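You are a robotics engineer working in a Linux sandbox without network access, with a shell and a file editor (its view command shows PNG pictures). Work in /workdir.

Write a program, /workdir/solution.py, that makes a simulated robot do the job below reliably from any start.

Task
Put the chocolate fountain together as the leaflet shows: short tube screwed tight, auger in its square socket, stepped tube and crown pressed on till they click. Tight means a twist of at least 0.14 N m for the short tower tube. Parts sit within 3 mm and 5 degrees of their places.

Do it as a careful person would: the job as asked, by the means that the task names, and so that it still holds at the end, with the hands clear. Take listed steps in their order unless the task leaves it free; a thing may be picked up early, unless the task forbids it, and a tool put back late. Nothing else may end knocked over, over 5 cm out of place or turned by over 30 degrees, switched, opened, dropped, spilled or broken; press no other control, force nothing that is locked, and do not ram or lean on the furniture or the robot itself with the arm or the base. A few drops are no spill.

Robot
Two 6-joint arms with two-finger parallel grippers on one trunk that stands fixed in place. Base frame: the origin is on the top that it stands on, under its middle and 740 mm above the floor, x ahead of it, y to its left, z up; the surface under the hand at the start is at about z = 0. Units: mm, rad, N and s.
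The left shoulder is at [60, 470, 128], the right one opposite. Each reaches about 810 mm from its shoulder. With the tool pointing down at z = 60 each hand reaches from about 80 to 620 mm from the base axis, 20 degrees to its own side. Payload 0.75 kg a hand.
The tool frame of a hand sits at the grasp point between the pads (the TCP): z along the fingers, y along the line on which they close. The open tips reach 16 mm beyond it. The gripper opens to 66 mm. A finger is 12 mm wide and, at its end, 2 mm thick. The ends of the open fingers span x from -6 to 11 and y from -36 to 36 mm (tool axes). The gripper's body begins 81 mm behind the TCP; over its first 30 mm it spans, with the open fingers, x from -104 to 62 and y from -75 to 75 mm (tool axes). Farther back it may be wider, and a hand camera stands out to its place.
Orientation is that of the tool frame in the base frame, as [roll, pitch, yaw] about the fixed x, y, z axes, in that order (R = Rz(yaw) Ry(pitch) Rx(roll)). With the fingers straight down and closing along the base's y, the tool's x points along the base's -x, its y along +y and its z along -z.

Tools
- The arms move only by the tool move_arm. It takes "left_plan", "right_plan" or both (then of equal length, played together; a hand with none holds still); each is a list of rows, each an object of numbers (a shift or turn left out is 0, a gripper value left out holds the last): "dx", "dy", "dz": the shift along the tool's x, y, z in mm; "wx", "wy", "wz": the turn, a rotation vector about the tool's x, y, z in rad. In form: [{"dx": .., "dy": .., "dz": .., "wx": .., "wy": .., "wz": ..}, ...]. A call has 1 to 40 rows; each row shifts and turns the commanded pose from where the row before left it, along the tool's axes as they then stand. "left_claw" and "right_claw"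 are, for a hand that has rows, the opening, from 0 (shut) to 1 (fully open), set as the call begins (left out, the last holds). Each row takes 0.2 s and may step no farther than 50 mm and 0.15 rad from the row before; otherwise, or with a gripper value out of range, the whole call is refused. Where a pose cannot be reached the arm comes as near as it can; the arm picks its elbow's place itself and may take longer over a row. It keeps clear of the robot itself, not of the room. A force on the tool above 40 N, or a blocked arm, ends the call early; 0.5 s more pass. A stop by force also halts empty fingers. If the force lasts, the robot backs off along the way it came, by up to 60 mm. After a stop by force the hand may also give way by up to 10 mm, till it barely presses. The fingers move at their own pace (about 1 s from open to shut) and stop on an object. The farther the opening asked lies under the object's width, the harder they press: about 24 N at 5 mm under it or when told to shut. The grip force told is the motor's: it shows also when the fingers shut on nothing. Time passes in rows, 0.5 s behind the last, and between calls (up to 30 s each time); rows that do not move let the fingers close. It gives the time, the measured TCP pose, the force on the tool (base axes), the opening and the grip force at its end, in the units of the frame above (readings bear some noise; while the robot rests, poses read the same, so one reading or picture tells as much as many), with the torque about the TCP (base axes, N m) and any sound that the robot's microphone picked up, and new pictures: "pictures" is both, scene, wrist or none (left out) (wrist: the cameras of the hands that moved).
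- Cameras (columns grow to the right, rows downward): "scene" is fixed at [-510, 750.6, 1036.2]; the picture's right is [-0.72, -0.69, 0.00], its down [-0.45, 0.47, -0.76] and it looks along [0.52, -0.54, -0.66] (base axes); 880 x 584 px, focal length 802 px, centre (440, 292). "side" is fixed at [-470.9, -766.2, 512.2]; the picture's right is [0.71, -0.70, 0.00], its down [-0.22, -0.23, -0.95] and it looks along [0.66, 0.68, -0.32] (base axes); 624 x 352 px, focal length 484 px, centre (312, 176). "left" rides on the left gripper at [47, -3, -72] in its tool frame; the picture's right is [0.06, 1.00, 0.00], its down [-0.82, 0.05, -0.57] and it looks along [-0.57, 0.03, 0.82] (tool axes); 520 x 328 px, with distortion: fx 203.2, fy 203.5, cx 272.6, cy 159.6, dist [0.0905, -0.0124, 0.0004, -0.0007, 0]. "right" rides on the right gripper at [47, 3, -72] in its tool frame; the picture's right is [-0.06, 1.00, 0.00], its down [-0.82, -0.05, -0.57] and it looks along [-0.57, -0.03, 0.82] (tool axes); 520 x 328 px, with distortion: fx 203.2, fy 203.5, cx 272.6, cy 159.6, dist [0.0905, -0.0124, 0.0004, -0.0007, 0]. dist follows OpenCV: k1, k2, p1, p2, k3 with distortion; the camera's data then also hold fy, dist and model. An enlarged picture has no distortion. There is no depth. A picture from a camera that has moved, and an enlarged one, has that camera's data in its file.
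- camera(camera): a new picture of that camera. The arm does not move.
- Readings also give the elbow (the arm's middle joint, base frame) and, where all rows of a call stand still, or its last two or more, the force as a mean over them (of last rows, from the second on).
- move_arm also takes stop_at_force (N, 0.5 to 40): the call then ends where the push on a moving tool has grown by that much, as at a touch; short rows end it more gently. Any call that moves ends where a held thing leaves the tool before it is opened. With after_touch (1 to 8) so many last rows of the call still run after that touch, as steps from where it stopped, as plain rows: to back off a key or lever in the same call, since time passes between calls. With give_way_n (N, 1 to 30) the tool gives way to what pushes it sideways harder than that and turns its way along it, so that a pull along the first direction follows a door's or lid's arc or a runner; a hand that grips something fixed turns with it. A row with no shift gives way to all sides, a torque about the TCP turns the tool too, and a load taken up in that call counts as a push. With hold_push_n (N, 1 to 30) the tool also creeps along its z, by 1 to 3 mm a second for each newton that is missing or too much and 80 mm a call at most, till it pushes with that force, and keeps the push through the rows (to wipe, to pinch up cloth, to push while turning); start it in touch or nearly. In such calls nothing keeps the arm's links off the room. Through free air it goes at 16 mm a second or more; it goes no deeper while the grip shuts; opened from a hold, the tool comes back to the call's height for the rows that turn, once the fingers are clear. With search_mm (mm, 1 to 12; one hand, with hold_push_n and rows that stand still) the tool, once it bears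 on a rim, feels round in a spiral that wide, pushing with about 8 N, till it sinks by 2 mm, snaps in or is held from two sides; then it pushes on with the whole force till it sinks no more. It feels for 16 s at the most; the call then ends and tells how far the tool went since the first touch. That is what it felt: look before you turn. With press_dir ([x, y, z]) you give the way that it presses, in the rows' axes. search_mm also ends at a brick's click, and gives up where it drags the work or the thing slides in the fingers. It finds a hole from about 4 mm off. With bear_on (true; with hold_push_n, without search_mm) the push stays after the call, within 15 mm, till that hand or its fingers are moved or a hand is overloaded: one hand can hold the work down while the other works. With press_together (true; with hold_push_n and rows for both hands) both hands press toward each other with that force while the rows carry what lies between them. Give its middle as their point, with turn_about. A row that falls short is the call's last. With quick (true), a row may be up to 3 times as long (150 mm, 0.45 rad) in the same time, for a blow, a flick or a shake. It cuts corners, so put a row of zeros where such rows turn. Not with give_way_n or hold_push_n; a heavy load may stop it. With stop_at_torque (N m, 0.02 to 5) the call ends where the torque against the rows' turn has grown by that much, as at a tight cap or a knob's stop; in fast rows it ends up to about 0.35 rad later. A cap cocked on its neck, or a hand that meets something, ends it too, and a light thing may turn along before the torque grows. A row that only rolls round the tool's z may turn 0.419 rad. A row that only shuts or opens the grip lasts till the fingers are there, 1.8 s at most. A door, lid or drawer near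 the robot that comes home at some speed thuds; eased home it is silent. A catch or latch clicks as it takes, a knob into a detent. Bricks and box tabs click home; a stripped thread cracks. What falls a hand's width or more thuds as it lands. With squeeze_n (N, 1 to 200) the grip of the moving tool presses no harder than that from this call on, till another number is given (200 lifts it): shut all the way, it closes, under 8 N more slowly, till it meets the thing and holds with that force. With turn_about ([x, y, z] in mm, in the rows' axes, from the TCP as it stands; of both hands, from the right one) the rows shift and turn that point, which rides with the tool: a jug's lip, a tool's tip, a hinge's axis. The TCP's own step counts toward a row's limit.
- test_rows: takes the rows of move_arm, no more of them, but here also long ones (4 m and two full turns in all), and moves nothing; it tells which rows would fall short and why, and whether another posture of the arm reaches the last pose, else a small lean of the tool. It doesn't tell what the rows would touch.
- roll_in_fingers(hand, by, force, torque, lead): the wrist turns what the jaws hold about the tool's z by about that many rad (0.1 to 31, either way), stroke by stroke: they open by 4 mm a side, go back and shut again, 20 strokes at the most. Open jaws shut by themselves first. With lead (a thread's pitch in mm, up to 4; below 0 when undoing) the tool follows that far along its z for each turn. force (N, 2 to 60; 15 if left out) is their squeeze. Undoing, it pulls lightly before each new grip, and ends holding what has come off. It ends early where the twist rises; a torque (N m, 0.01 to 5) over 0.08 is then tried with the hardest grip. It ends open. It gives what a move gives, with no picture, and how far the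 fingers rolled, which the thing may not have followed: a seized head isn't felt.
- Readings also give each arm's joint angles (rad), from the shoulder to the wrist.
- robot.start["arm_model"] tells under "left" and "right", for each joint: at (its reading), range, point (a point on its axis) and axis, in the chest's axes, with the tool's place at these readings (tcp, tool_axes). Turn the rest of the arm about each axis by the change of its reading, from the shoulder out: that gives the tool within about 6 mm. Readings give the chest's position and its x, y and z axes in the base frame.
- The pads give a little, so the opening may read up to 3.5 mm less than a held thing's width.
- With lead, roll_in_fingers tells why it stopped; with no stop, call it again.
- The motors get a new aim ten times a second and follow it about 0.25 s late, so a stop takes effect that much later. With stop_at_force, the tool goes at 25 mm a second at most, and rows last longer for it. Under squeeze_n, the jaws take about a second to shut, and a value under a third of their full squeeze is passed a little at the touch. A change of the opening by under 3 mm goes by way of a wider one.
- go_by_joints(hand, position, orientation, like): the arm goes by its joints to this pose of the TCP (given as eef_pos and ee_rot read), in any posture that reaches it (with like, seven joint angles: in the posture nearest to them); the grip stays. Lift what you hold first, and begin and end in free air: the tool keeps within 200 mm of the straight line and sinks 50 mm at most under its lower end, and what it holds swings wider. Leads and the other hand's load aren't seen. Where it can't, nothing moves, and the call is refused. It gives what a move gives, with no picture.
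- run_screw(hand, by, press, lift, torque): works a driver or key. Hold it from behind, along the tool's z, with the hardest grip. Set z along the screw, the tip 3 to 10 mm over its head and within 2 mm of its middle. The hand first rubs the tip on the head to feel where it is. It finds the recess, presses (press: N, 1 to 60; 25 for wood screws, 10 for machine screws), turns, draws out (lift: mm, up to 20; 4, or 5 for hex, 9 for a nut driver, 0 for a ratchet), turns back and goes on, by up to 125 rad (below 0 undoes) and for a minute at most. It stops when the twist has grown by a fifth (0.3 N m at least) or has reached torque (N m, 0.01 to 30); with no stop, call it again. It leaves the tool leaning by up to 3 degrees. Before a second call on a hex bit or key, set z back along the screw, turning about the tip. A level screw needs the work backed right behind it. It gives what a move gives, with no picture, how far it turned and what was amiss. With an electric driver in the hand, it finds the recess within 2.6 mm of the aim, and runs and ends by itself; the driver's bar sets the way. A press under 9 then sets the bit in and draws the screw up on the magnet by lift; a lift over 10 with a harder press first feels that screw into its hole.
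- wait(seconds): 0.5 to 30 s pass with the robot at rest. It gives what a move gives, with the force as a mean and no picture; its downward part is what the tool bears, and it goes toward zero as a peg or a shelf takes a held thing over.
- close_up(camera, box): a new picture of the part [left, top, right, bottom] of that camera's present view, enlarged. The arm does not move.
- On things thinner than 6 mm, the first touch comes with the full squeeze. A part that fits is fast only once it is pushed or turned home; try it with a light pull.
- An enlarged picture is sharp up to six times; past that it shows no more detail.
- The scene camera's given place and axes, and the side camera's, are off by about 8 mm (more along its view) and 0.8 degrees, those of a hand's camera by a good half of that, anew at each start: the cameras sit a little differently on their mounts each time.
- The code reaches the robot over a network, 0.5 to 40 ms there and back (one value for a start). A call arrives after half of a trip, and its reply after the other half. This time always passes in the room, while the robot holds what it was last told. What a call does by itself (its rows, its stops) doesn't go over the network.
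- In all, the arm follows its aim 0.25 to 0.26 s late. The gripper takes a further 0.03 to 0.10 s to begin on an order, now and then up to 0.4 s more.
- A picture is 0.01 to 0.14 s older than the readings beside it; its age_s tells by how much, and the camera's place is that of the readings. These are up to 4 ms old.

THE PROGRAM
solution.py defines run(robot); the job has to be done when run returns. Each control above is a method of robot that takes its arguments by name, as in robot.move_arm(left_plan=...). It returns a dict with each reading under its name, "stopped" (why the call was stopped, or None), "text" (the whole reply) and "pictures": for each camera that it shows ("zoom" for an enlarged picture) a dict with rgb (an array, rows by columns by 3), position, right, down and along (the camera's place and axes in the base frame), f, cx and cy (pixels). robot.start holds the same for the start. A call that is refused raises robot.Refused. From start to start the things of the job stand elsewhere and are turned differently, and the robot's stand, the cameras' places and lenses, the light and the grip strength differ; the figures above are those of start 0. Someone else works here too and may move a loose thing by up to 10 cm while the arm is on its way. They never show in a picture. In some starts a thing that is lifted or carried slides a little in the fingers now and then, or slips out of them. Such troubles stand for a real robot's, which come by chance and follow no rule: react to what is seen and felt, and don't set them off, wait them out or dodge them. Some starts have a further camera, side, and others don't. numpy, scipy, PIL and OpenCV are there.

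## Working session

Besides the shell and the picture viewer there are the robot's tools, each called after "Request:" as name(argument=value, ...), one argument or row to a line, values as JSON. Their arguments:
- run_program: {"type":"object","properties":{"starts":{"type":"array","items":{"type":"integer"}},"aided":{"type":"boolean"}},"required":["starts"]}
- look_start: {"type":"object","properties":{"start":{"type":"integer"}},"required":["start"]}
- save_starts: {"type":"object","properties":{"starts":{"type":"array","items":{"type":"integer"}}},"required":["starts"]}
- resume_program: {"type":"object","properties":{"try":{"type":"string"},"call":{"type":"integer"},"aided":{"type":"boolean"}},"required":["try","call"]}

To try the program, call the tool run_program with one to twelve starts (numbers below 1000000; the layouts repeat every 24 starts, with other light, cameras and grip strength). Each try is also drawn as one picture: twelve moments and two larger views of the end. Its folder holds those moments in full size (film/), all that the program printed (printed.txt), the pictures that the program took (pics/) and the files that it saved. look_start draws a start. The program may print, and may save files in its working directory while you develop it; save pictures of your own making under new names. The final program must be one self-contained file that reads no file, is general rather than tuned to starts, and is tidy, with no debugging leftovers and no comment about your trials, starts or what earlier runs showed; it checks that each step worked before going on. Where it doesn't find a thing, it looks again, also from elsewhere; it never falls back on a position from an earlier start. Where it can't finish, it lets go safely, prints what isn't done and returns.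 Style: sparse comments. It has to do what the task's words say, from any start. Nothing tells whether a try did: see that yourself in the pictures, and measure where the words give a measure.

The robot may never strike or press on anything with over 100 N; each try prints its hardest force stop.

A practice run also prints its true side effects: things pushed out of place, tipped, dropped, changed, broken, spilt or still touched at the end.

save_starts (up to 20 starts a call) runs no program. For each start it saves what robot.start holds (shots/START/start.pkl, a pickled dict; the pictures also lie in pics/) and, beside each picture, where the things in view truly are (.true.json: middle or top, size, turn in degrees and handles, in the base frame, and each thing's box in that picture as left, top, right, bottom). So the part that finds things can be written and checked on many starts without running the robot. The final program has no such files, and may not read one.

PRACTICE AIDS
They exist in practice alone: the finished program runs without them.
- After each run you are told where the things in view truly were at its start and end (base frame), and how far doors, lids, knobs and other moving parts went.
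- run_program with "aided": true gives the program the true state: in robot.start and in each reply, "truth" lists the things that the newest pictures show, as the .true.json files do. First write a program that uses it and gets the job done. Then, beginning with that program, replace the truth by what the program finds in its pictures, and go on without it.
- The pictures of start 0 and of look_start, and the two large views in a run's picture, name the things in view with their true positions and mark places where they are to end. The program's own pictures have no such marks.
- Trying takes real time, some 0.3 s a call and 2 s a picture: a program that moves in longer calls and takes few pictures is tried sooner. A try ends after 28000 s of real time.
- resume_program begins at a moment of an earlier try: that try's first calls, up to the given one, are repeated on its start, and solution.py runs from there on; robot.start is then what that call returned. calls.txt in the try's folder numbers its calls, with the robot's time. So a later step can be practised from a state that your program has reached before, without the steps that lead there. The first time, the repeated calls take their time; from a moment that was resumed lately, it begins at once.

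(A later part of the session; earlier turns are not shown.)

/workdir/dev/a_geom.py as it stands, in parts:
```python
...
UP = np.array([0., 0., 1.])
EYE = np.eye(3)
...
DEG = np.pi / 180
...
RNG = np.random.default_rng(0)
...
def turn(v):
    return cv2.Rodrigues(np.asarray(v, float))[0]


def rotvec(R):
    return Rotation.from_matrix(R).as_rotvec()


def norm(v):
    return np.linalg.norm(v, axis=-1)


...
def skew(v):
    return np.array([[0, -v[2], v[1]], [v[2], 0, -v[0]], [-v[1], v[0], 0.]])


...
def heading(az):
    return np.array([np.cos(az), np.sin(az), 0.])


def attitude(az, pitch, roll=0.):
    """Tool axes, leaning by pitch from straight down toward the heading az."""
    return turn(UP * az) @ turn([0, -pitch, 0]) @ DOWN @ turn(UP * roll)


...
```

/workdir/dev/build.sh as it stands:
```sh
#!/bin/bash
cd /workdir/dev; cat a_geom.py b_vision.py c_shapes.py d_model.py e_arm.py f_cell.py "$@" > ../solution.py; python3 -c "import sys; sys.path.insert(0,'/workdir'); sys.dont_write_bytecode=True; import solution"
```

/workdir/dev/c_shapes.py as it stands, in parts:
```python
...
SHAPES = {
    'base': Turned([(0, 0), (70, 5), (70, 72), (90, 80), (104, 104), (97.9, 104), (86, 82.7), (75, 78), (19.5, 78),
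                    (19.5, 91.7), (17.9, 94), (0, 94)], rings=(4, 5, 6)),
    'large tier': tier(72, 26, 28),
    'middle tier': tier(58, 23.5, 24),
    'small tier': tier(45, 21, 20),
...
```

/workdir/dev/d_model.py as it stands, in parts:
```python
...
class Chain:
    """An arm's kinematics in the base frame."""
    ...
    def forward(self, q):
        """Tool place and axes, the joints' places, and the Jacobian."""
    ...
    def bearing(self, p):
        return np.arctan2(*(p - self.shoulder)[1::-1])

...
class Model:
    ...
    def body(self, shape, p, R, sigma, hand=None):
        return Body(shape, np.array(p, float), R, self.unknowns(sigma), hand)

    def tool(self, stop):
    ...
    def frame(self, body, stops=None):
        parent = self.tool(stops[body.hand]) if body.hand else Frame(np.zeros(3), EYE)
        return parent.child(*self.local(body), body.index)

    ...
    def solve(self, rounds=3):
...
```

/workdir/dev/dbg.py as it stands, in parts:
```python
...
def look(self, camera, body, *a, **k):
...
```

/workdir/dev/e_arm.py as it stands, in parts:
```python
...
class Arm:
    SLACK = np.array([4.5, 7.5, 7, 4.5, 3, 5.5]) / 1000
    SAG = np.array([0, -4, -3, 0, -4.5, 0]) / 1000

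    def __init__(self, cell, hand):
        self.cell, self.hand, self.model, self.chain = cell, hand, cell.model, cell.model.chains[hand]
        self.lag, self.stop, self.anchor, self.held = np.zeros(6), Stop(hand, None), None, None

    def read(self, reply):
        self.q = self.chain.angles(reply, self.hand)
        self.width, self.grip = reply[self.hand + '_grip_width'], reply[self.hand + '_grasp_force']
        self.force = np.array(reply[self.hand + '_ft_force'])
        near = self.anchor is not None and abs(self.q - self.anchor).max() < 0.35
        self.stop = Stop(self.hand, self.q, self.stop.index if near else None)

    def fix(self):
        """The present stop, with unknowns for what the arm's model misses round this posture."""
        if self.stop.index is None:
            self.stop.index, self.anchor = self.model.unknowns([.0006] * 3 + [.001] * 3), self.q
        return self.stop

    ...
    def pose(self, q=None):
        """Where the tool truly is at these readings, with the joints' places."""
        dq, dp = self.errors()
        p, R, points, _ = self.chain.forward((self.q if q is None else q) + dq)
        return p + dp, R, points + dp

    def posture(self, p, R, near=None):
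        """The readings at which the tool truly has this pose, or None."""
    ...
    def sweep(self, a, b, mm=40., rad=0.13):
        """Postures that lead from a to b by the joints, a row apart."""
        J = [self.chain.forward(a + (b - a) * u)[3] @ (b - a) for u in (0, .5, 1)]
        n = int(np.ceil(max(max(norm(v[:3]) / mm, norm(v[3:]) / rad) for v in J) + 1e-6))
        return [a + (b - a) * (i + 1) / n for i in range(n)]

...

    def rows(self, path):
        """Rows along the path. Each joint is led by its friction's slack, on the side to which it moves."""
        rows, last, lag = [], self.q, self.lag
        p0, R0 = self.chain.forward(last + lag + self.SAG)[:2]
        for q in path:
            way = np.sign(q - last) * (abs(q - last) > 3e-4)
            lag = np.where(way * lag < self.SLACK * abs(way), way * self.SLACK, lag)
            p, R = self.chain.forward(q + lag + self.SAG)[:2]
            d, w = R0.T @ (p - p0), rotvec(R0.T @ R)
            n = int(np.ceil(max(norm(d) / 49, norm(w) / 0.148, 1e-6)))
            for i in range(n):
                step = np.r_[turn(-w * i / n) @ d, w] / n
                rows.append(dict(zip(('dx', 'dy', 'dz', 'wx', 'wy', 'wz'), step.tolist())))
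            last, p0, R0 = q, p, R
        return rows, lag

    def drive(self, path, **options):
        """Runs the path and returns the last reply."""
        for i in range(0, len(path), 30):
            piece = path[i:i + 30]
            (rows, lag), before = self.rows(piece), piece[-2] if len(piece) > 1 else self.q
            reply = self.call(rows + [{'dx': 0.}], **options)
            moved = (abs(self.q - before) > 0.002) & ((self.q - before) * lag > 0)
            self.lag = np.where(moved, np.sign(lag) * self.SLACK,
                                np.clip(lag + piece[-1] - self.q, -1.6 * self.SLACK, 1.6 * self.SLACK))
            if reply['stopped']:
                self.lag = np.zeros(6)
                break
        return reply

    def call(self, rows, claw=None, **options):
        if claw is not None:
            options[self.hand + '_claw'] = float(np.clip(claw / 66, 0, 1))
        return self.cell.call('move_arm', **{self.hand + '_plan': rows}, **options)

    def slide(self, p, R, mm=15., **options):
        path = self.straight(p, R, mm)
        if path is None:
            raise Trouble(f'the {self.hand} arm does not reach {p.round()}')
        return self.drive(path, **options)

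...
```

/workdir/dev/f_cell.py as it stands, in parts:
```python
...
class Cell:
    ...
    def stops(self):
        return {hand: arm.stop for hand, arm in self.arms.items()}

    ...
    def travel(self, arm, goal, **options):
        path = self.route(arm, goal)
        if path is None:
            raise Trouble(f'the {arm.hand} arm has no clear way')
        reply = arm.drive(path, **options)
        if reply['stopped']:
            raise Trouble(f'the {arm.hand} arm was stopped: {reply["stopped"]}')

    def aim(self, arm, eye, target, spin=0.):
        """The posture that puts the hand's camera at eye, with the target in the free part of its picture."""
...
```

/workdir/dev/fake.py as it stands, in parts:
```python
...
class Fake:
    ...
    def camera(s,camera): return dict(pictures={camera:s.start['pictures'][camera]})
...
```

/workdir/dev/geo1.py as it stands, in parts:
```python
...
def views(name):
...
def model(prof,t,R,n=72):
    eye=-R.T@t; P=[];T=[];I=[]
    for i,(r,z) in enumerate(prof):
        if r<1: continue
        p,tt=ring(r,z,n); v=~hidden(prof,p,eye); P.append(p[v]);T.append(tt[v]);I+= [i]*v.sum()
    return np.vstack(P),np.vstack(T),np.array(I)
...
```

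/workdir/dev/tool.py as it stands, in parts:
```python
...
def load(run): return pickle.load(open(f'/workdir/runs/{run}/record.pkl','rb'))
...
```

View /tmp/s.png

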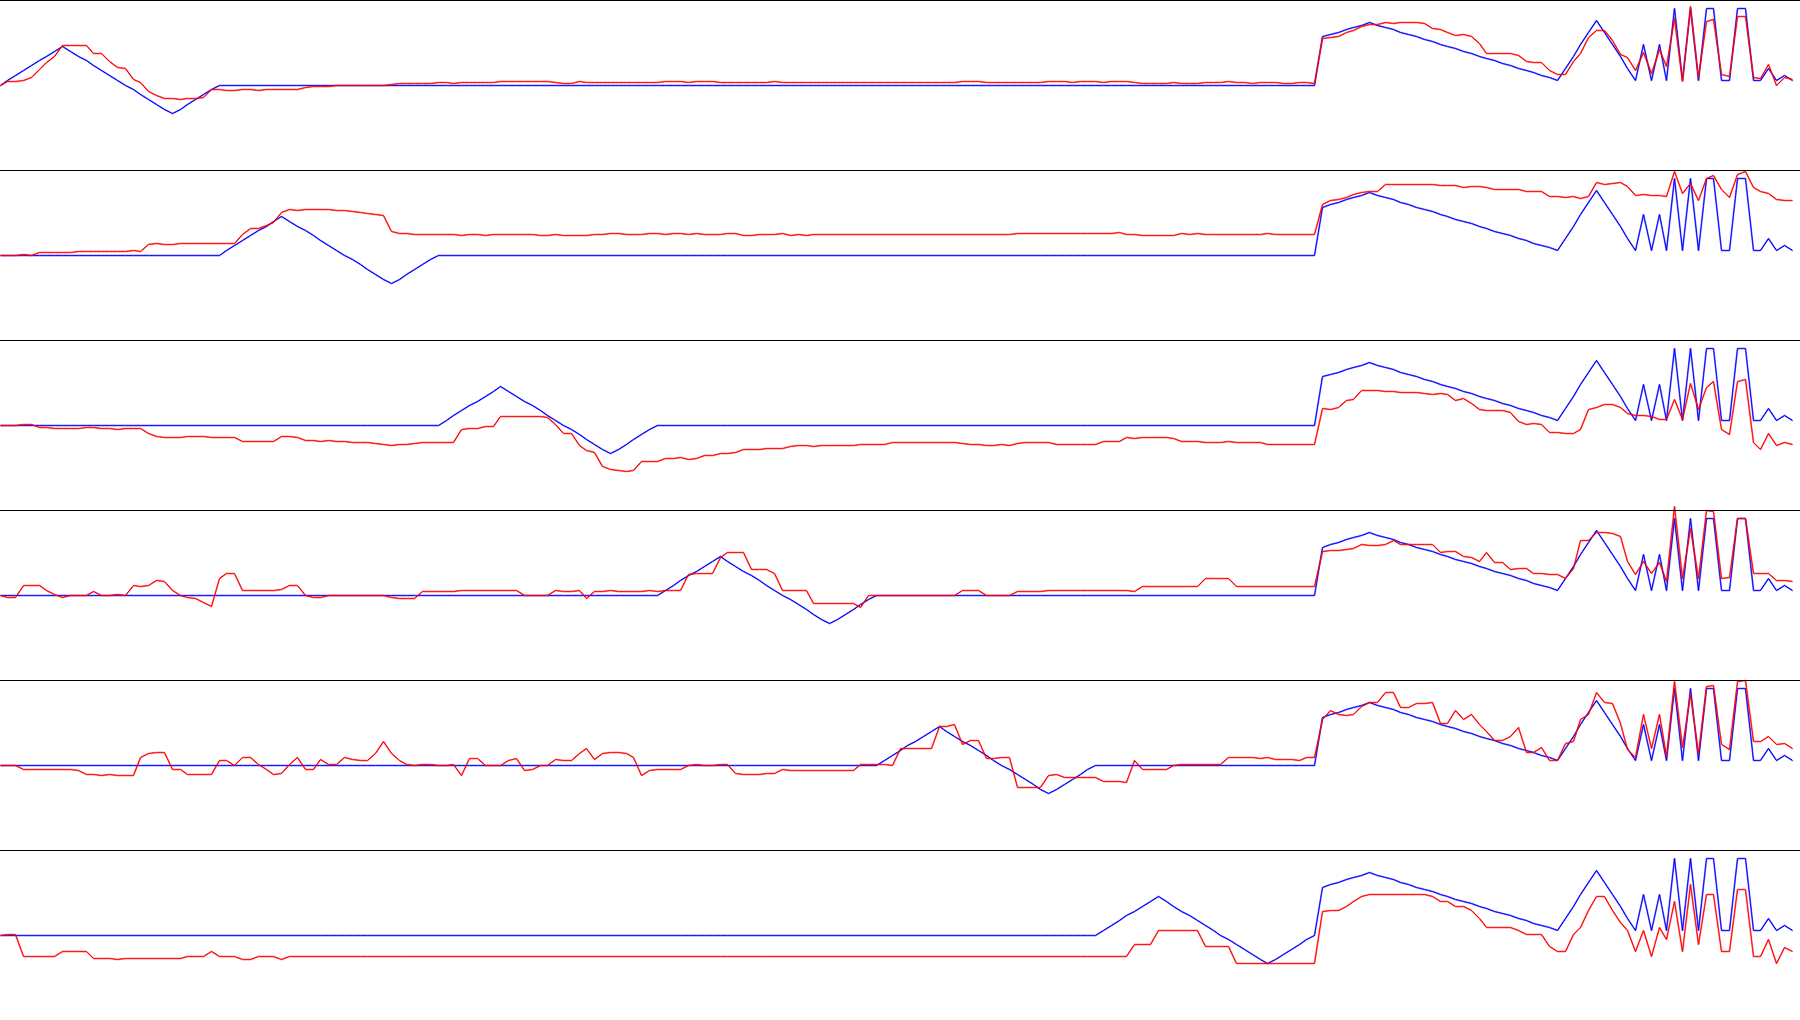

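```bash
cd /workdir; cat > /tmp/s1.py <<'E'
import pickle, numpy as np, cv2
np.set_printoptions(precision=1, suppress=True, linewidth=200)
A=[pickle.load(open(f'/workdir/runs/{run}/servo.pkl','rb')) for run in ('007_start0','007_start5')]
for i in list(range(1,58))+list(range(200,230)):
    s=f'{i} {A[0][i][0]:6s} {(A[0][i][1]-A[0][0][1])*1000}'
    for L in A: s+=f'   {(L[i][2]-L[i][1])*1000}'
    print(s)
E
python3 /tmp/s1.py
```

```text
1 j0     [2. 0. 0. 0. 0. 0.]   [-5.2 -3.6  9.7 -8.4  5.3  5.5]   [-5.8 -1.6  8.2 -7.6  7.7  3.5]
2 j0     [4. 0. 0. 0. 0. 0.]   [-7.  -3.6  9.6 -8.4  5.2  5.5]   [-6.6 -2.1  8.2 -7.8  7.9  3.5]
3 j0     [6. 0. 0. 0. 0. 0.]   [-8.6 -3.4 10.2 -3.2  3.6 -3.5]   [-5.7 -1.9  8.2 -5.9  5.9  3.5]
4 j0     [8. 0. 0. 0. 0. 0.]   [-9.2 -3.6 10.1 -3.1  3.6 -3.5]   [-7.3 -1.8  7.8 -5.7  4.3  1.5]
5 j0     [10.  0.  0.  0.  0.  0.]   [-7.9 -2.3  8.7 -3.3  3.6 -3.5]   [-7.  -1.9  7.5 -7.6  4.1  1.5]
6 j0     [12.  0.  0.  0.  0.  0.]   [-7.  -2.3  8.9 -5.4  3.8 -3.5]   [-4.8 -1.7  7.  -9.9  5.6  1.5]
7 j0     [14.  0.  0.  0.  0.  0.]   [-6.6 -2.3  8.5 -7.2  3.4 -3.5]   [-4.9 -1.6  6.6 -9.9  5.2  1.5]
8 j0     [16.  0.  0.  0.  0.  0.]   [-4.  -2.3  8.6 -8.4  3.5 -1.5]   [-6.9  0.5  5.2 -2.9  9.7  0.5]
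9 j0     [14.  0.  0.  0.  0.  0.]   [-2.  -2.3  8.6 -7.4  3.5 -1.5]   [-4.7  0.2  3.3 -2.9 10.9  0.5]
10 j0     [12.  0.  0.  0.  0.  0.]   [-0.  -2.1  8.5 -7.4  3.3 -1.5]   [-2.8  0.   3.1 -2.9 10.8  0.5]
11 j0     [10.  0.  0.  0.  0.  0.]   [ 2.  -2.2  8.8 -7.4  1.6 -1.5]   [-1.3  1.8  0.9 -4.1 12.7  0.5]
12 j0     [8. 0. 0. 0. 0. 0.]   [ 0.4 -1.9  8.8 -5.6  1.5 -4.5]   [ 0.6  2.   0.  -4.1 12.7  0.5]
13 j0     [6. 0. 0. 0. 0. 0.]   [ 2.4 -2.   8.4 -7.6  1.2 -4.5]   [ 1.7  1.9 -0.  -3.7 12.7 -1.5]
14 j0     [4. 0. 0. 0. 0. 0.]   [ 1.3 -2.1  8.6 -7.3  1.5 -4.5]   [ 2.3  2.   0.1 -3.5  7.8 -1.5]
15 j0     [2. 0. 0. 0. 0. 0.]   [ 0.7 -2.   8.2 -7.1  1.1 -4.5]   [ 2.2  2.   0.3 -3.9  6.  -1.5]
16 j0     [0. 0. 0. 0. 0. 0.]   [ 2.3 -2.   8.4 -7.3  1.2 -4.5]   [ 2.7  2.3  0.4 -2.7  5.9 -1.5]
17 j0     [-2.  0.  0.  0.  0.  0.]   [-0.1 -1.6  8.5 -3.4  1.1 -4.5]   [ 0.9  2.5  0.4 -0.7  5.9 -1.5]
18 j0     [-4.  0.  0.  0.  0.  0.]   [ 0.5 -1.9  8.7 -3.5  8.4 -4.5]   [ 2.5  2.   0.9 -5.8  2.6 -3.5]
19 j0     [-6.  0.  0.  0.  0.  0.]   [-1.2  0.9  6.3 -3.4 10.2 -4.5]   [ 3.3  2.   1.2 -5.9  2.9 -1.5]
20 j0     [-8.  0.  0.  0.  0.  0.]   [-1.   1.3  5.1 -1.4 10.7 -4.5]   [ 2.   2.3  1.3 -5.7  2.8 -1.5]
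21 j0     [-10.   0.   0.   0.   0.   0.]   [-0.2  1.1  4.8 -1.4 10.5 -4.5]   [ 2.1  2.2  1.3 -5.6  2.9 -1.5]
22 j0     [-12.   0.   0.   0.   0.   0.]   [ 1.6  1.1  4.8 -5.5  3.5 -4.5]   [ 3.   2.3  1.2 -5.6  9.7 -1.5]
23 j0     [-10.   0.   0.   0.   0.   0.]   [-0.4  1.2  4.8 -7.5  3.5 -4.5]   [ 1.1  2.3  1.3 -7.6  9.8 -1.5]
24 j0     [-8.  0.  0.  0.  0.  0.]   [-2.2  1.3  5.  -8.4  1.6 -3.5]   [-0.9  2.   1.1 -5.6  2.8 -1.5]
25 j0     [-6.  0.  0.  0.  0.  0.]   [-4.4  1.2  5.1 -8.5  1.7 -3.5]   [-2.8  2.2  1.1 -5.6  2.7 -1.5]
26 j0     [-4.  0.  0.  0.  0.  0.]   [ -5.7   1.4   5.1 -10.3   1.6  -3.5]   [-4.9  2.3  1.  -5.6  2.5 -1.5]
27 j0     [-2.  0.  0.  0.  0.  0.]   [ -4.4   1.4   4.9 -12.2   1.4  -1.5]   [-7.1  2.6  1.7 -5.7  6.  -1.5]
28 j0     [0. 0. 0. 0. 0. 0.]   [-6.4  1.4  4.9 -0.2  7.4 -3.5]   [-9.   2.8  1.  -5.6  9.8 -1.5]
29 j1     [0. 2. 0. 0. 0. 0.]   [-6.8 -0.5  4.8  1.7  7.4 -3.5]   [-8.5  0.9  1.  -5.8  9.8 -1.5]
30 j1     [0. 4. 0. 0. 0. 0.]   [-6.8 -2.5  4.7  1.7  5.2 -3.5]   [-8.5 -1.   1.2 -5.8  3.9 -1.5]
31 j1     [0. 6. 0. 0. 0. 0.]   [-6.4 -0.9  3.  -5.2  8.7 -4.5]   [-8.5 -3.3  1.  -5.8  2.8 -1.5]
32 j1     [0. 8. 0. 0. 0. 0.]   [-6.3 -0.5  3.1 -5.1  8.6 -4.5]   [-8.4 -5.2  1.4 -5.8 -0.9 -1.5]
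33 j1     [ 0. 10.  0.  0.  0.  0.]   [-6.9 -2.5  3.  -5.3  5.5 -3.5]   [-6.9  0.4  1.1 -5.9  9.6 -1.5]
34 j1     [ 0. 12.  0.  0.  0.  0.]   [-6.6 -3.2  3.3 -5.2  3.6 -3.5]   [-6.8 -1.5  1.1 -5.9  9.5 -1.5]
35 j1     [ 0. 14.  0.  0.  0.  0.]   [-6.5 -3.7  3.1 -5.2  1.7 -3.5]   [-6.4 -3.8  1.6 -5.8  6.1 -1.5]
36 j1     [ 0. 16.  0.  0.  0.  0.]   [-6.3 -1.6  5.2 -5.1  1.8 -4.5]   [-6.2 -5.5  1.6 -5.7  1.  -1.5]
37 j1     [ 0. 14.  0.  0.  0.  0.]   [-6.5  1.3  5.1 -3.2  5.7 -3.5]   [-6.2 -3.3  1.8 -5.7  1.1 -1.5]
38 j1     [ 0. 12.  0.  0.  0.  0.]   [-6.5  3.3  4.8 -3.2  8.4 -3.5]   [-4.8 -1.4  1.5 -7.9  5.9 -1.5]
39 j1     [ 0. 10.  0.  0.  0.  0.]   [-5.7  5.7  3.4 -7.6  3.7 -3.5]   [-4.8  1.3  1.1 -7.9  8.1 -1.5]
40 j1     [0. 8. 0. 0. 0. 0.]   [-5.1  7.7  3.4 -8.4  3.7 -3.5]   [-4.7  3.6  1.2 -7.9 13.  -1.5]
41 j1     [0. 6. 0. 0. 0. 0.]   [-5.1  9.6  3.1 -8.4  7.6 -3.5]   [-4.7  5.9  0.3 -7.9 15.  -1.5]
42 j1     [0. 4. 0. 0. 0. 0.]   [-5.1 11.5  3.4 -7.4  5.8 -3.5]   [ -4.    7.9  -0.2 -10.6   7.6   0.5]
43 j1     [0. 2. 0. 0. 0. 0.]   [-5.  13.3  3.2 -7.4  5.8 -3.5]   [ -2.7   9.8  -0.2 -10.9   7.6   0.5]
44 j1     [0. 0. 0. 0. 0. 0.]   [-4.9 15.2  2.9 -7.3  8.6 -3.5]   [ -2.9  11.8  -0.1 -11.   14.7   0.5]
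45 j1     [ 0. -2.  0.  0.  0.  0.]   [-4.7 16.8  2.8 -7.3  7.7 -3.5]   [-2.1 13.5 -0.2 -9.7 10.8  0.5]
46 j1     [ 0. -4.  0.  0.  0.  0.]   [-4.7 18.1  2.8 -7.3  7.5 -3.5]   [-2.4 14.6  0.1 -7.8 10.6  0.5]
47 j1     [ 0. -6.  0.  0.  0.  0.]   [-4.7 19.9  2.6 -7.3  7.5 -3.5]   [-2.7 17.  -1.5 -7.9 16.7  0.5]
48 j1     [ 0. -8.  0.  0.  0.  0.]   [-4.7 21.5  2.3 -7.3 10.3 -3.5]   [-2.3 18.4 -1.4 -7.7  8.1  0.5]
49 j1     [  0. -10.   0.   0.   0.   0.]   [-4.8 22.8  1.9 -7.3 15.3 -3.5]   [-2.3 20.2 -1.6 -7.7  8.   0.5]
50 j1     [  0. -12.   0.   0.   0.   0.]   [-4.4 18.5  1.3 -8.2 10.3 -3.5]   [-2.2 22.  -2.  -7.7  9.7  0.5]
51 j1     [  0. -10.   0.   0.   0.   0.]   [-4.1 15.6  1.9 -8.7  7.4 -3.5]   [-2.6 19.5 -2.  -7.8  9.4  0.5]
52 j1     [ 0. -8.  0.  0.  0.  0.]   [-4.1 13.3  1.9 -8.7  5.5 -3.5]   [-2.5 17.2 -2.1 -7.8  9.5  0.5]
53 j1     [ 0. -6.  0.  0.  0.  0.]   [-4.  11.   2.3 -8.7  5.1 -3.5]   [-2.1 15.  -1.9 -7.7  5.8  0.5]
54 j1     [ 0. -4.  0.  0.  0.  0.]   [-3.9  9.   2.8 -5.7  5.5 -3.5]   [-2.  12.7 -1.7 -7.6  6.1  0.5]
55 j1     [ 0. -2.  0.  0.  0.  0.]   [-3.8  6.9  2.8 -5.6  5.6 -3.5]   [-1.9 10.6 -1.6 -7.6  6.2  0.5]
56 j1     [0. 0. 0. 0. 0. 0.]   [-3.7  5.   2.7 -5.6  5.5 -3.5]   [-1.9  8.2 -0.5 -7.6  3.7  0.5]
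57 j2     [0. 0. 2. 0. 0. 0.]   [-3.7  5.   0.7 -5.6  5.5 -3.5]   [-1.9  8.1 -2.4 -7.6  3.8  1.5]
200 all    [7. 7. 7. 7. 7. 7.]   [-7.4 13.5 -0.4 -7.5  7.6 -8.5]   [ -3.3  16.1  -5.9 -10.1   9.8  -3.5]
201 all    [12. 12. 12. 12. 12. 12.]   [-6.8  8.8 -5.5 -8.3  3.4 -6.5]   [ -5.8  11.1 -10.6 -12.6  12.   -5.5]
202 all    [17. 17. 17. 17. 17. 17.]   [-8.6  3.2 -8.9 -1.6  7.3 -8.5]   [ -4.7   5.6  -5.5 -12.9   6.5   0.5]
203 all    [22. 22. 22. 22. 22. 22.]   [-6.8 -1.  -5.4 -6.6  4.4 -6.5]   [-9.   0.9 -4.7 -5.6  2.  -4.5]
204 all    [27. 27. 27. 27. 27. 27.]   [-9.  -0.3 -9.6 -8.   8.7 -5.5]   [-10.7   0.3  -6.5  -4.9   6.6  -4.5]
205 all    [22. 22. 22. 22. 22. 22.]   [-4.1  4.1 -3.3 -3.   9.4 -0.5]   [-5.4  5.3 -1.3 -3.8  9.7  0.5]
206 all    [17. 17. 17. 17. 17. 17.]   [-3.   9.2  1.4  1.6 14.1 -1.5]   [ -0.4  10.1   3.9 -10.8   8.    5.5]
207 all    [12. 12. 12. 12. 12. 12.]   [-3.8 14.6  5.2  5.4 10.6 -1.5]   [ 3.4 15.9  6.7 -7.5 14.5  8.5]
208 all    [7. 7. 7. 7. 7. 7.]   [-0.3 18.3  7.9 -0.5  5.1  0.5]   [ 0.8 19.6 12.1 -2.7  9.6  5.5]
209 all    [2. 2. 2. 2. 2. 2.]   [-0.5 19.5 12.  -0.6  6.5 -3.5]   [ 0.5 21.2  5.2 -2.8 14.8 -0.5]
210 all    [17. 17. 17. 17. 17. 17.]   [ -7.9   4.6  -3.  -10.3   9.4  -9.5]   [ -6.    5.4  -9.3 -13.    7.7  -4.5]
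211 all    [2. 2. 2. 2. 2. 2.]   [-1.9 19.1 11.5 -0.3 10.2 -5.5]   [-1.1 20.5  0.6 -0.7 19.6 -1.5]
212 all    [17. 17. 17. 17. 17. 17.]   [ -6.6   4.4  -4.9 -10.6   9.6  -8.5]   [ -5.5   5.3 -10.2 -12.8   7.8  -3.5]
213 all    [2. 2. 2. 2. 2. 2.]   [ 1.1 18.8 10.1 -3.7  6.9  1.5]   [ 2.3 20.3  0.8 -2.9 15.9  1.5]
214 all    [32. 32. 32. 32. 32. 32.]   [ -9.   -0.7 -11.4  -2.4   8.3 -12.5]   [ -8.4  -1.8 -10.6  -4.8   7.   -9.5]
215 all    [2. 2. 2. 2. 2. 2.]   [-5.3 20.1 10.1 -2.5 10.8 -3.5]   [ 2.  20.4  3.  -3.  18.   3.5]
216 all    [32. 32. 32. 32. 32. 32.]   [ -4.   -5.6  -4.7 -11.4   3.   -5.5]   [-3.6 -5.9 -7.4 -6.9  9.1 -2.5]
217 all    [2. 2. 2. 2. 2. 2.]   [-3.4 17.2 14.4 -2.2  8.1 -0.5]   [ 0.8 21.1  1.4 -2.7 18.   1.5]
218 slow   [32. 32. 32. 32. 32. 32.]   [-10.1  -3.7  -6.4  -4.1   6.3  -9.5]   [ -5.5  -3.4  -4.4 -11.8   5.9  -2.5]
219 wait   [32. 32. 32. 32. 32. 32.]   [-9.3 -2.1 -3.9 -4.5  6.4 -9.5]   [ -5.   -1.8  -2.9 -11.6   6.7  -2.5]
220 slow   [2. 2. 2. 2. 2. 2.]   [-2.2 21.8  6.2 -2.5 12.1 -3.5]   [ 0.1 22.7 -0.9 -0.9 12.5 -1.5]
221 wait   [2. 2. 2. 2. 2. 2.]   [-2.9 18.5  4.  -2.  10.1 -3.5]   [-1.  20.6 -2.1 -0.6 10.8 -1.5]
222 slow   [32. 32. 32. 32. 32. 32.]   [-8.2 -2.  -3.9 -7.4  8.3 -7.5]   [ -7.4  -0.6  -9.9 -13.8   8.6  -4.5]
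223 wait   [32. 32. 32. 32. 32. 32.]   [-7.9 -0.8 -3.  -7.3  8.6 -7.5]   [ -5.7   0.8  -7.8 -13.9   9.   -2.5]
224 slow   [2. 2. 2. 2. 2. 2.]   [-3.4 22.8  0.8 -0.2 13.2 -5.5]   [-1.1 25.5 -3.9 -5.7 16.  -0.5]
225 wait   [2. 2. 2. 2. 2. 2.]   [-3.7 21.  -2.1 -0.3 13.2 -5.5]   [-0.8 22.9 -5.3 -7.6 15.9 -0.5]
226 dither [7. 7. 7. 7. 7. 7.]   [-2.9 15.2 -0.5 -5.3 10.2 -3.5]   [-0.7  9.9  1.3 -4.5 13.  -0.5]
227 dither [2. 2. 2. 2. 2. 2.]   [-6.6 17.6 -0.4 -3.2 12.1 -8.5]   [-1.  14.8 -6.  -5.6 14.8  1.5]
228 dither [4. 4. 4. 4. 4. 4.]   [-5.5 15.4 -1.2 -5.2 10.4 -3.5]   [-2.5 12.5  4.7 -1.5  6.1 -2.5]
229 dither [2. 2. 2. 2. 2. 2.]   [-4.4 17.1 -0.2 -3.5 10.5 -3.5]   [-3.4 14.2 -5.6 -4.8 10.9  1.5]
```

```bash
cd /workdir; cat > /tmp/s2.py <<'E'
exec(open('/workdir/dev/tool.py').read())
for run,n in (('007_start0',0),('007_start5',5)):
    L=[l for l in pickle.load(open(f'/workdir/runs/{run}/servo.pkl','rb')) if l[3]]
    ch=Chain(pickle.load(open(f'/workdir/shots/{n}/start.pkl','rb')),'right')
    T=np.array([(ch.forward(l[2])[3]*np.r_[[.001]*3,[1]*3][:,None]).T@np.r_[l[3]['right_ft_force'],l[3]['right_wrist_torque']] for l in L]); E=np.array([l[1]-l[2] for l in L])
    for j in range(6):
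        a=np.polyfit(E[:,j],T[:,j],1); print(run,j,'slope',a,'corr',np.corrcoef(E[:,j],T[:,j])[0,1],'range',T[:,j].min(),T[:,j].max(), 'e range',E[:,j].min()*1000,E[:,j].max()*1000)
    print(ch.forward(L[0][2])[3])
E
python3 /tmp/s2.py
```

```text
007_start0 0 slope [-69.76   0.23] corr -0.46596881055118894 range -0.8749946756468494 0.9190653286295589 e range -2.5629905747075465 10.139883664619154
007_start0 1 slope [-108.53   -0.38] corr -0.5550992775704539 range -2.581142012039519 2.8449748479963137 e range -22.80915823475646 5.638632147406425
007_start0 2 slope [-241.12   -0.3 ] corr -0.5151214985815024 range -3.5372049410725293 4.788085025208621 e range -14.39950358814479 11.35862500975482
007_start0 3 slope [-26.95   0.14] corr -0.5075528705390524 range -0.45542454941218935 0.38468428366463236 e range -5.361939471061214 12.465991334237382
007_start0 4 slope [-173.34   -0.88] corr -0.5167793851332673 range -2.132093820358814 2.822647828666284 e range -15.27968146377967 1.7201784077041093
007_start0 5 slope [-19.15   0.07] corr -0.6015077459190981 range -0.18280690250955534 0.18204779706699184 e range -5.500237135017273 12.499915435303654
[[-471.15   75.12  -51.23 -161.96  -73.18    0.09]
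 [ 238.29  149.68 -102.08   81.58 -147.49   -0.05]
 [   0.   -527.98 -408.76   -1.62 -113.07   -0.  ]
 [   0.     -0.89   -0.89    0.44   -0.89    0.26]
 [   0.      0.45    0.45    0.88    0.45    0.5 ]
 [   1.      0.      0.      0.17   -0.01   -0.82]]
007_start5 0 slope [-68.28   0.13] corr -0.5160625852774559 range -1.077583335400007 1.010473185683521 e range -3.9338556580874595 10.672200588539571
007_start5 1 slope [-114.18   -0.51] corr -0.5697355008622647 range -2.553234078935933 3.086362845821505 e range -25.544328633957697 5.96513708274915
007_start5 2 slope [-217.43    0.44] corr -0.42913034700925395 range -3.8987350131124243 4.731433500486711 e range -12.099279824677067 10.631821344058157
007_start5 3 slope [-21.01   0.16] corr -0.4627088978508181 range -0.3702203807725122 0.4362978511791026 e range -1.3130299677730506 17.699123854765062
007_start5 4 slope [-148.67   -1.2 ] corr -0.5125967199134804 range -2.639969506052194 2.9172528819865136 e range -19.96024160857135 0.8564194866875763
007_start5 5 slope [-10.52   0.01] corr -0.4003927669365893 range -0.19613960324508045 0.1704017187976104 e range -8.499794070081338 14.500109198507689
[[-471.02   75.49  -51.19 -161.86  -73.54    0.1 ]
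 [ 237.87  150.11 -101.79   81.57 -147.16   -0.05]
 [   0.   -527.68 -409.02   -0.86 -113.28    0.  ]
 [   0.     -0.89   -0.89    0.44   -0.89    0.26]
 [   0.      0.45    0.45    0.88    0.45    0.5 ]
 [   1.      0.     -0.      0.17   -0.     -0.82]]
```

```bash
cd /workdir; cat dev/e2.py | head -40; python3 - <<'E'
import pickle
d=pickle.load(open('/workdir/runs/004_start0/log.pkl','rb')); print(d.keys(), len(d.get('log',[])))
import cv2; print(cv2.__version__, hasattr(cv2,'SIFT_create'))
import glob,json
for n in range(12):
    T=json.load(open(f'/workdir/shots/{n}/pics/000_scene.true.json'))['things']
    print(n,' '.join(f"{t['name'].replace('fountain','').replace('tower','').replace(' ','')[:7]}({t['centre'][0]:.0f},{t['centre'][1]:.0f}{','+str(int(t['yaw'])) if 'leaf' in t['name'] else ''})" for t in T if 'stand' not in t['name']))
E
```

```text
def run(robot):
    b=B(robot); b.K={h:Kin(robot.start,h) for h in('left','right')}
    rng=np.random.default_rng(1)
    try:
        T=b.truth; base=np.array(T['fountain base']['centre']); base[2]=95
        def park(h):
            p=np.r_[SH[h]+[250,0],330]; jgo(b,h,b.K[h].ik(p,ori(0,0),seed(h,p,0))[0],'park')
        for h in('left','right'):
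            p,R=b.pose(h); b.go(h,[p[0],p[1],max(p[2],280)],ori(0,0)@Ry(0.0) if h=='right' else R); park(h)
        for h in('right','left'):
            Q=[]
            while len(Q)<30:
                p=np.r_[base[:2]+[rng.uniform(-170,80),rng.uniform(-30,330)*(1 if h=='left' else -1)],rng.uniform(250,420)]
                roll=rng.choice([0,0,0,1.2,-1.2,2.8,-2.8]); pitch=np.radians(rng.uniform(-15,60)); az=azof(h,p)+rng.choice([0,0,rng.uniform(-.5,.5)])
                R=ori(az,pitch,roll); q,ok=b.K[h].ik(p,R,seed(h,p,roll))
                if not ok or q[4]<0.4: continue
                uv,z=proj(hcam(b,h,p,R),base)
                if z[0]>0 and 170<uv[0,0]<380 and 50<uv[0,1]<200: Q.append(q)
            Q.sort(key=lambda q:q[5])
            for q in Q:
                jgo(b,h,q,'cal'); b.call('camera','cal',camera=h); b.zoom(h,base,125,'calz')
            park(h)
            for n,t in T.items():
                c=np.array(t['centre'])
                if 'leaflet' in n or 'stand' in n or 'base' in n or (c[1]>0)!=(h=='left'): continue
                for pitch,back,z in((-20,0,235),(15,110,235)):
                    az=azof(h,c); p=np.r_[c[:2]-back*np.array([np.cos(az),np.sin(az)]),z+(40 if 'auger' in n else 0)]
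                    q,ok=b.K[h].ik(p,ori(az,np.radians(pitch)),seed(h,p,0))
                    if not ok: print('no',n,pitch); continue
                    jgo(b,h,q,n); b.call('camera',n,camera=h); b.zoom(h,c,max(t['size'])*0.7,n+' z')
            park(h)
    finally: b.save()
dict_keys(['start', 'log']) 227
4.12.0 True
0 auger(132,-268) largeti(355,213) middlet(275,-200) smallti(431,-436) shorttu(445,-221) stepped(112,-58) crown(95,254) base(300,0) leaflet(562,207,-92)
1 auger(159,-334) largeti(347,222) middlet(519,-161) smallti(304,-304) shorttu(90,-203) stepped(147,256) crown(294,397) base(300,0) leaflet(585,317,-91)
2 auger(159,-254) largeti(294,195) middlet(500,-281) smallti(334,-500) shorttu(143,-31) stepped(118,111) crown(328,345) base(300,-50) leaflet(596,291,-92)
3 auger(87,-116) largeti(287,288) middlet(478,-182) smallti(207,-153) shorttu(157,-295) stepped(100,46) crown(107,172) base(300,50) leaflet(573,246,-88)
4 auger(137,-176) largeti(296,230) middlet(368,-227) smallti(388,-400) shorttu(502,-297) stepped(253,365) crown(114,284) base(300,0) leaflet(545,314,-92)
5 auger(98,-260) largeti(310,267) middlet(453,-196) smallti(243,-438) shorttu(213,-167) stepped(171,156) crown(133,288) base(300,0) leaflet(580,295,-92)
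6 auger(284,-207) largeti(335,292) middlet(525,-141) smallti(306,-420) shorttu(130,104) stepped(119,19) crown(41,295) base(300,0) leaflet(582,286,-90)
7 auger(224,-252) largeti(341,395) middlet(453,-205) smallti(421,-431) shorttu(10,-113) stepped(483,-8) crown(263,246) base(300,0) leaflet(595,298,-93)
8 auger(198,-263) largeti(348,347) middlet(390,-210) smallti(260,-435) shorttu(167,-152) stepped(210,529) crown(178,305) base(300,50) leaflet(596,303,-89)
9 auger(135,-332) largeti(315,212) middlet(458,-283) smallti(297,-368) shorttu(272,-257) stepped(159,159) crown(197,358) base(300,-50) leaflet(557,174,-102)
10 auger(213,-309) largeti(296,342) middlet(486,-152) smallti(443,-392) shorttu(146,-151) stepped(112,162) crown(114,341) base(300,0) leaflet(579,186,-88)
11 auger(230,-256) largeti(316,206) middlet(472,-218) smallti(518,-398) shorttu(462,-14) stepped(248,410) crown(139,176) leaflet(585,339,-93) base(300,0)
```

```bash
cd /workdir/dev; mkdir -p old; mv base0.py cal?.py e1.py e2.py fr?.py geo?.py vis?.py x3.py x5.py old/; cp h_task.py old/h_task1.py; cp e_arm.py old/e_arm1.py
python3 - <<'E'
import re
s=open('e_arm.py').read()
s=s.replace("""    SLACK = np.array([4.5, 7.5, 7, 4.5, 3, 5.5]) / 1000
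""","""    SLACK = np.array([3.8, 9, 6, 2.5, 1.5, 3]) / 1000
""")
a=s.index("    def rows(self, path):"); b=s.index("    def call(self, rows")
s=s[:a]+'''    def rows(self, path):
        """Rows along the path. Each joint is led by its friction's slack, on the side to which it moves."""
        rows, last, lag = [], self.q, self.lag
        p0, R0 = self.chain.forward(last + lag + self.SAG)[:2]
        for q in path:
            way = np.sign(q - last) * (abs(q - last) * len(path) > 8e-4)
            lag = way * np.maximum(self.SLACK, way * (lag + last - self.q) * (q is path[0]))
            p, R = self.chain.forward(q + lag + self.SAG)[:2]
            d, w = R0.T @ (p - p0), rotvec(R0.T @ R)
            n = int(np.ceil(max(norm(d) / 49, norm(w) / 0.148, 1e-6)))
            for i in range(n):
                step = np.r_[turn(-w * i / n) @ d, w] / n
                rows.append(dict(zip(('dx', 'dy', 'dz', 'wx', 'wy', 'wz'), step.tolist())))
            last, p0, R0 = q, p, R
        return rows, lag

    def drive(self, path, **options):
        """Runs the path and returns the last reply."""
        for i in range(0, len(path), 30):
            piece = path[i:i + 30]
            (rows, lag), far = self.rows(piece), abs(piece[-1] - self.q).max() > 0.15
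            reply = self.call(rows + [{'dx': 0.}], **options)
            short = piece[-1] - self.q
            self.lag = lag + np.clip(short, -2 * self.SLACK - 0.004, 2 * self.SLACK + 0.004) * (0.2 if far else 0.5)
            if reply['stopped']:
                self.lag = np.zeros(6)
                break
        return reply

'''+s[b:]
open('e_arm.py','w').write(s)
E
sed -n '/def rows/,/def call/p' e_arm.py
```

```text
    def rows(self, path):
        """Rows along the path. Each joint is led by its friction's slack, on the side to which it moves."""
        rows, last, lag = [], self.q, self.lag
        p0, R0 = self.chain.forward(last + lag + self.SAG)[:2]
        for q in path:
            way = np.sign(q - last) * (abs(q - last) * len(path) > 8e-4)
            lag = way * np.maximum(self.SLACK, way * (lag + last - self.q) * (q is path[0]))
            p, R = self.chain.forward(q + lag + self.SAG)[:2]
            d, w = R0.T @ (p - p0), rotvec(R0.T @ R)
            n = int(np.ceil(max(norm(d) / 49, norm(w) / 0.148, 1e-6)))
            for i in range(n):
                step = np.r_[turn(-w * i / n) @ d, w] / n
                rows.append(dict(zip(('dx', 'dy', 'dz', 'wx', 'wy', 'wz'), step.tolist())))
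            last, p0, R0 = q, p, R
        return rows, lag

    def drive(self, path, **options):
        """Runs the path and returns the last reply."""
        for i in range(0, len(path), 30):
            piece = path[i:i + 30]
            (rows, lag), far = self.rows(piece), abs(piece[-1] - self.q).max() > 0.15
            reply = self.call(rows + [{'dx': 0.}], **options)
            short = piece[-1] - self.q
            self.lag = lag + np.clip(short, -2 * self.SLACK - 0.004, 2 * self.SLACK + 0.004) * (0.2 if far else 0.5)
            if reply['stopped']:
                self.lag = np.zeros(6)
                break
        return reply

    def call(self, rows, claw=None, **options):
```

```bash
cd /workdir/dev; python3 - <<'E'
s=open('e_arm.py').read()
s=s.replace("""            way = np.sign(q - last) * (abs(q - last) * len(path) > 8e-4)
            lag = way * np.maximum(self.SLACK, way * (lag + last - self.q) * (q is path[0]))
""","""            lag = self.SLACK * np.sign(q - last) * (abs(q - last) * len(path) > 8e-4)
""")
s=s.replace("""        rows, last, lag = [], self.q, self.lag
        p0, R0 = self.chain.forward(last + lag + self.SAG)[:2]""","""        rows, last = [], self.q
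        p0, R0 = self.chain.forward(last + self.lag + self.SAG)[:2]""")
open('e_arm.py','w').write(s)
E
cat > x6.py <<'E'


def calibrate(cell, arm, views):
    base = cell.parts['base']
    target = cell.frame(base).p + 100 * UP
    az = arm.chain.bearing(target)
    for k, (back, side, z, spin) in enumerate([(230, 0, 420, 0), (60, 90, 380, -1.3), (220, 120, 400, -2.6), (300, -40, 330, -0.3), (90, -100, 400, 1.4), (200, -130, 390, 2.6), (130, 0, 330, 0)]):
        eye = target * [1, 1, 0] - back * heading(az) + side * heading(az + np.pi / 2) + z * UP
        q = cell.aim(arm, eye, target, spin)
        if q is None: print('no posture', k); continue
        cell.travel(arm, q)
        cell.look(arm.hand, base); views.append((arm.hand, cell.stops(), cell.robot.camera(camera=arm.hand)['pictures'][arm.hand], 'cal'))
def park(cell, arm):
    cell.travel(arm, arm.posture(arm.chain.shoulder + [230, 0, 230], attitude(0, 0.3)))
def run(robot):
    cell = Cell(robot); L, R = cell.arms['left'], cell.arms['right']; views = []; out = {}
    try:
        T = {t['name']: t for t in robot.start['truth']}; out['truth'] = T
        t = T['fountain base']; cell.parts['base'] = cell.model.body(SHAPES['base'], [*t['centre'][:2], 0], EYE, [1, 1, .1, .001, .001, .02])
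        for a in (L, R):
            a.drive(a.sweep(a.q, a.q + [0, -.25, 0, 0, 0, 0])); park(cell, a)
        for c in cell.fixed: views.append((c, cell.stops(), robot.camera(camera=c)['pictures'][c], 'fixed')); cell.look(c, cell.parts['base'])
        for a, s in ((L, 1), (R, -1)):
            calibrate(cell, a, views)
            for eye, tgt in (((200, 130), (110, 60)), ((380, 170), (480, 120)), ((330, 400), (400, 420)), ((230, 330), (130, 300))):
                q = cell.aim(a, np.array([eye[0], s * eye[1], 400.]), np.array([tgt[0], s * tgt[1], 0.]))
                if q is None: print('no view', eye); continue
                cell.travel(a, q); a.fix(); views.append((a.hand, cell.stops(), robot.camera(camera=a.hand)['pictures'][a.hand], 'survey'))
            park(cell, a)
        out['views'] = [dict(camera=c, data=d, tag=tag, cam=(f.p, f.R), q={h: s.q for h, s in st.items()}) for c, st, d, tag in views for f in [cell.model.frame(cell.model.cameras[c], st)]]
        out['start'] = robot.start
        a = R if T['fountain base']['centre'][1] < 10 else L
        p0 = np.array([*t['centre'][:2], 300.]); R0 = attitude(a.chain.bearing(p0), 35 * DEG); cell.travel(a, a.posture(p0 + 10 * UP, R0))
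        Arm.drive = _drive
        for variant in (0, 1):
            res = []
            for k in range(10):
                foot = R0.T @ (-40 * UP); tgt = p0 + R0 @ foot
                def err(): p, Rr, _ = a.pose(); return p + Rr @ foot - tgt, np.degrees(norm(rotvec(Rr @ R0.T)))
                a.slide(p0 + 8 * UP + [RNG.normal(), RNG.normal(), 0], R0); a.slide(p0 + 3 * UP, R0); es = [err()[0]]
                for it in range(5):
                    e = err()[0]
                    if norm(e[:2]) < 0.6: break
                    p, Rr, _ = a.pose()
                    if variant == 0: a.slide(p - e * [1, 1, 0] - 0.3 * UP, Rr)
                    else:
                        J = a.chain.forward(a.q)[3]; J = (J[:3] - skew(Rr @ foot) @ J[3:])[:2, 3:5]
                        dq = np.zeros(6); dq[3:5] = -np.linalg.solve(J, e[:2]); a.drive([a.q + dq])
                    es.append(err()[0])
                e = err()[0]; p, Rr, _ = a.pose(); a.slide(p - e * [.5, .5, 0] - 4 * UP, Rr, 2)
                print(variant, ' '.join(f'{norm(e[:2]):.1f}/{e[2]:.0f}' for e in es), '->', err()); res.append((len(es), norm(err()[0][:2])))
            print('mean', np.mean(res, 0))
    finally: pickle.dump(out, open('views.pkl', 'wb'))
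E
./build.sh dbg.py x6.py
```

```text
(no output)
```

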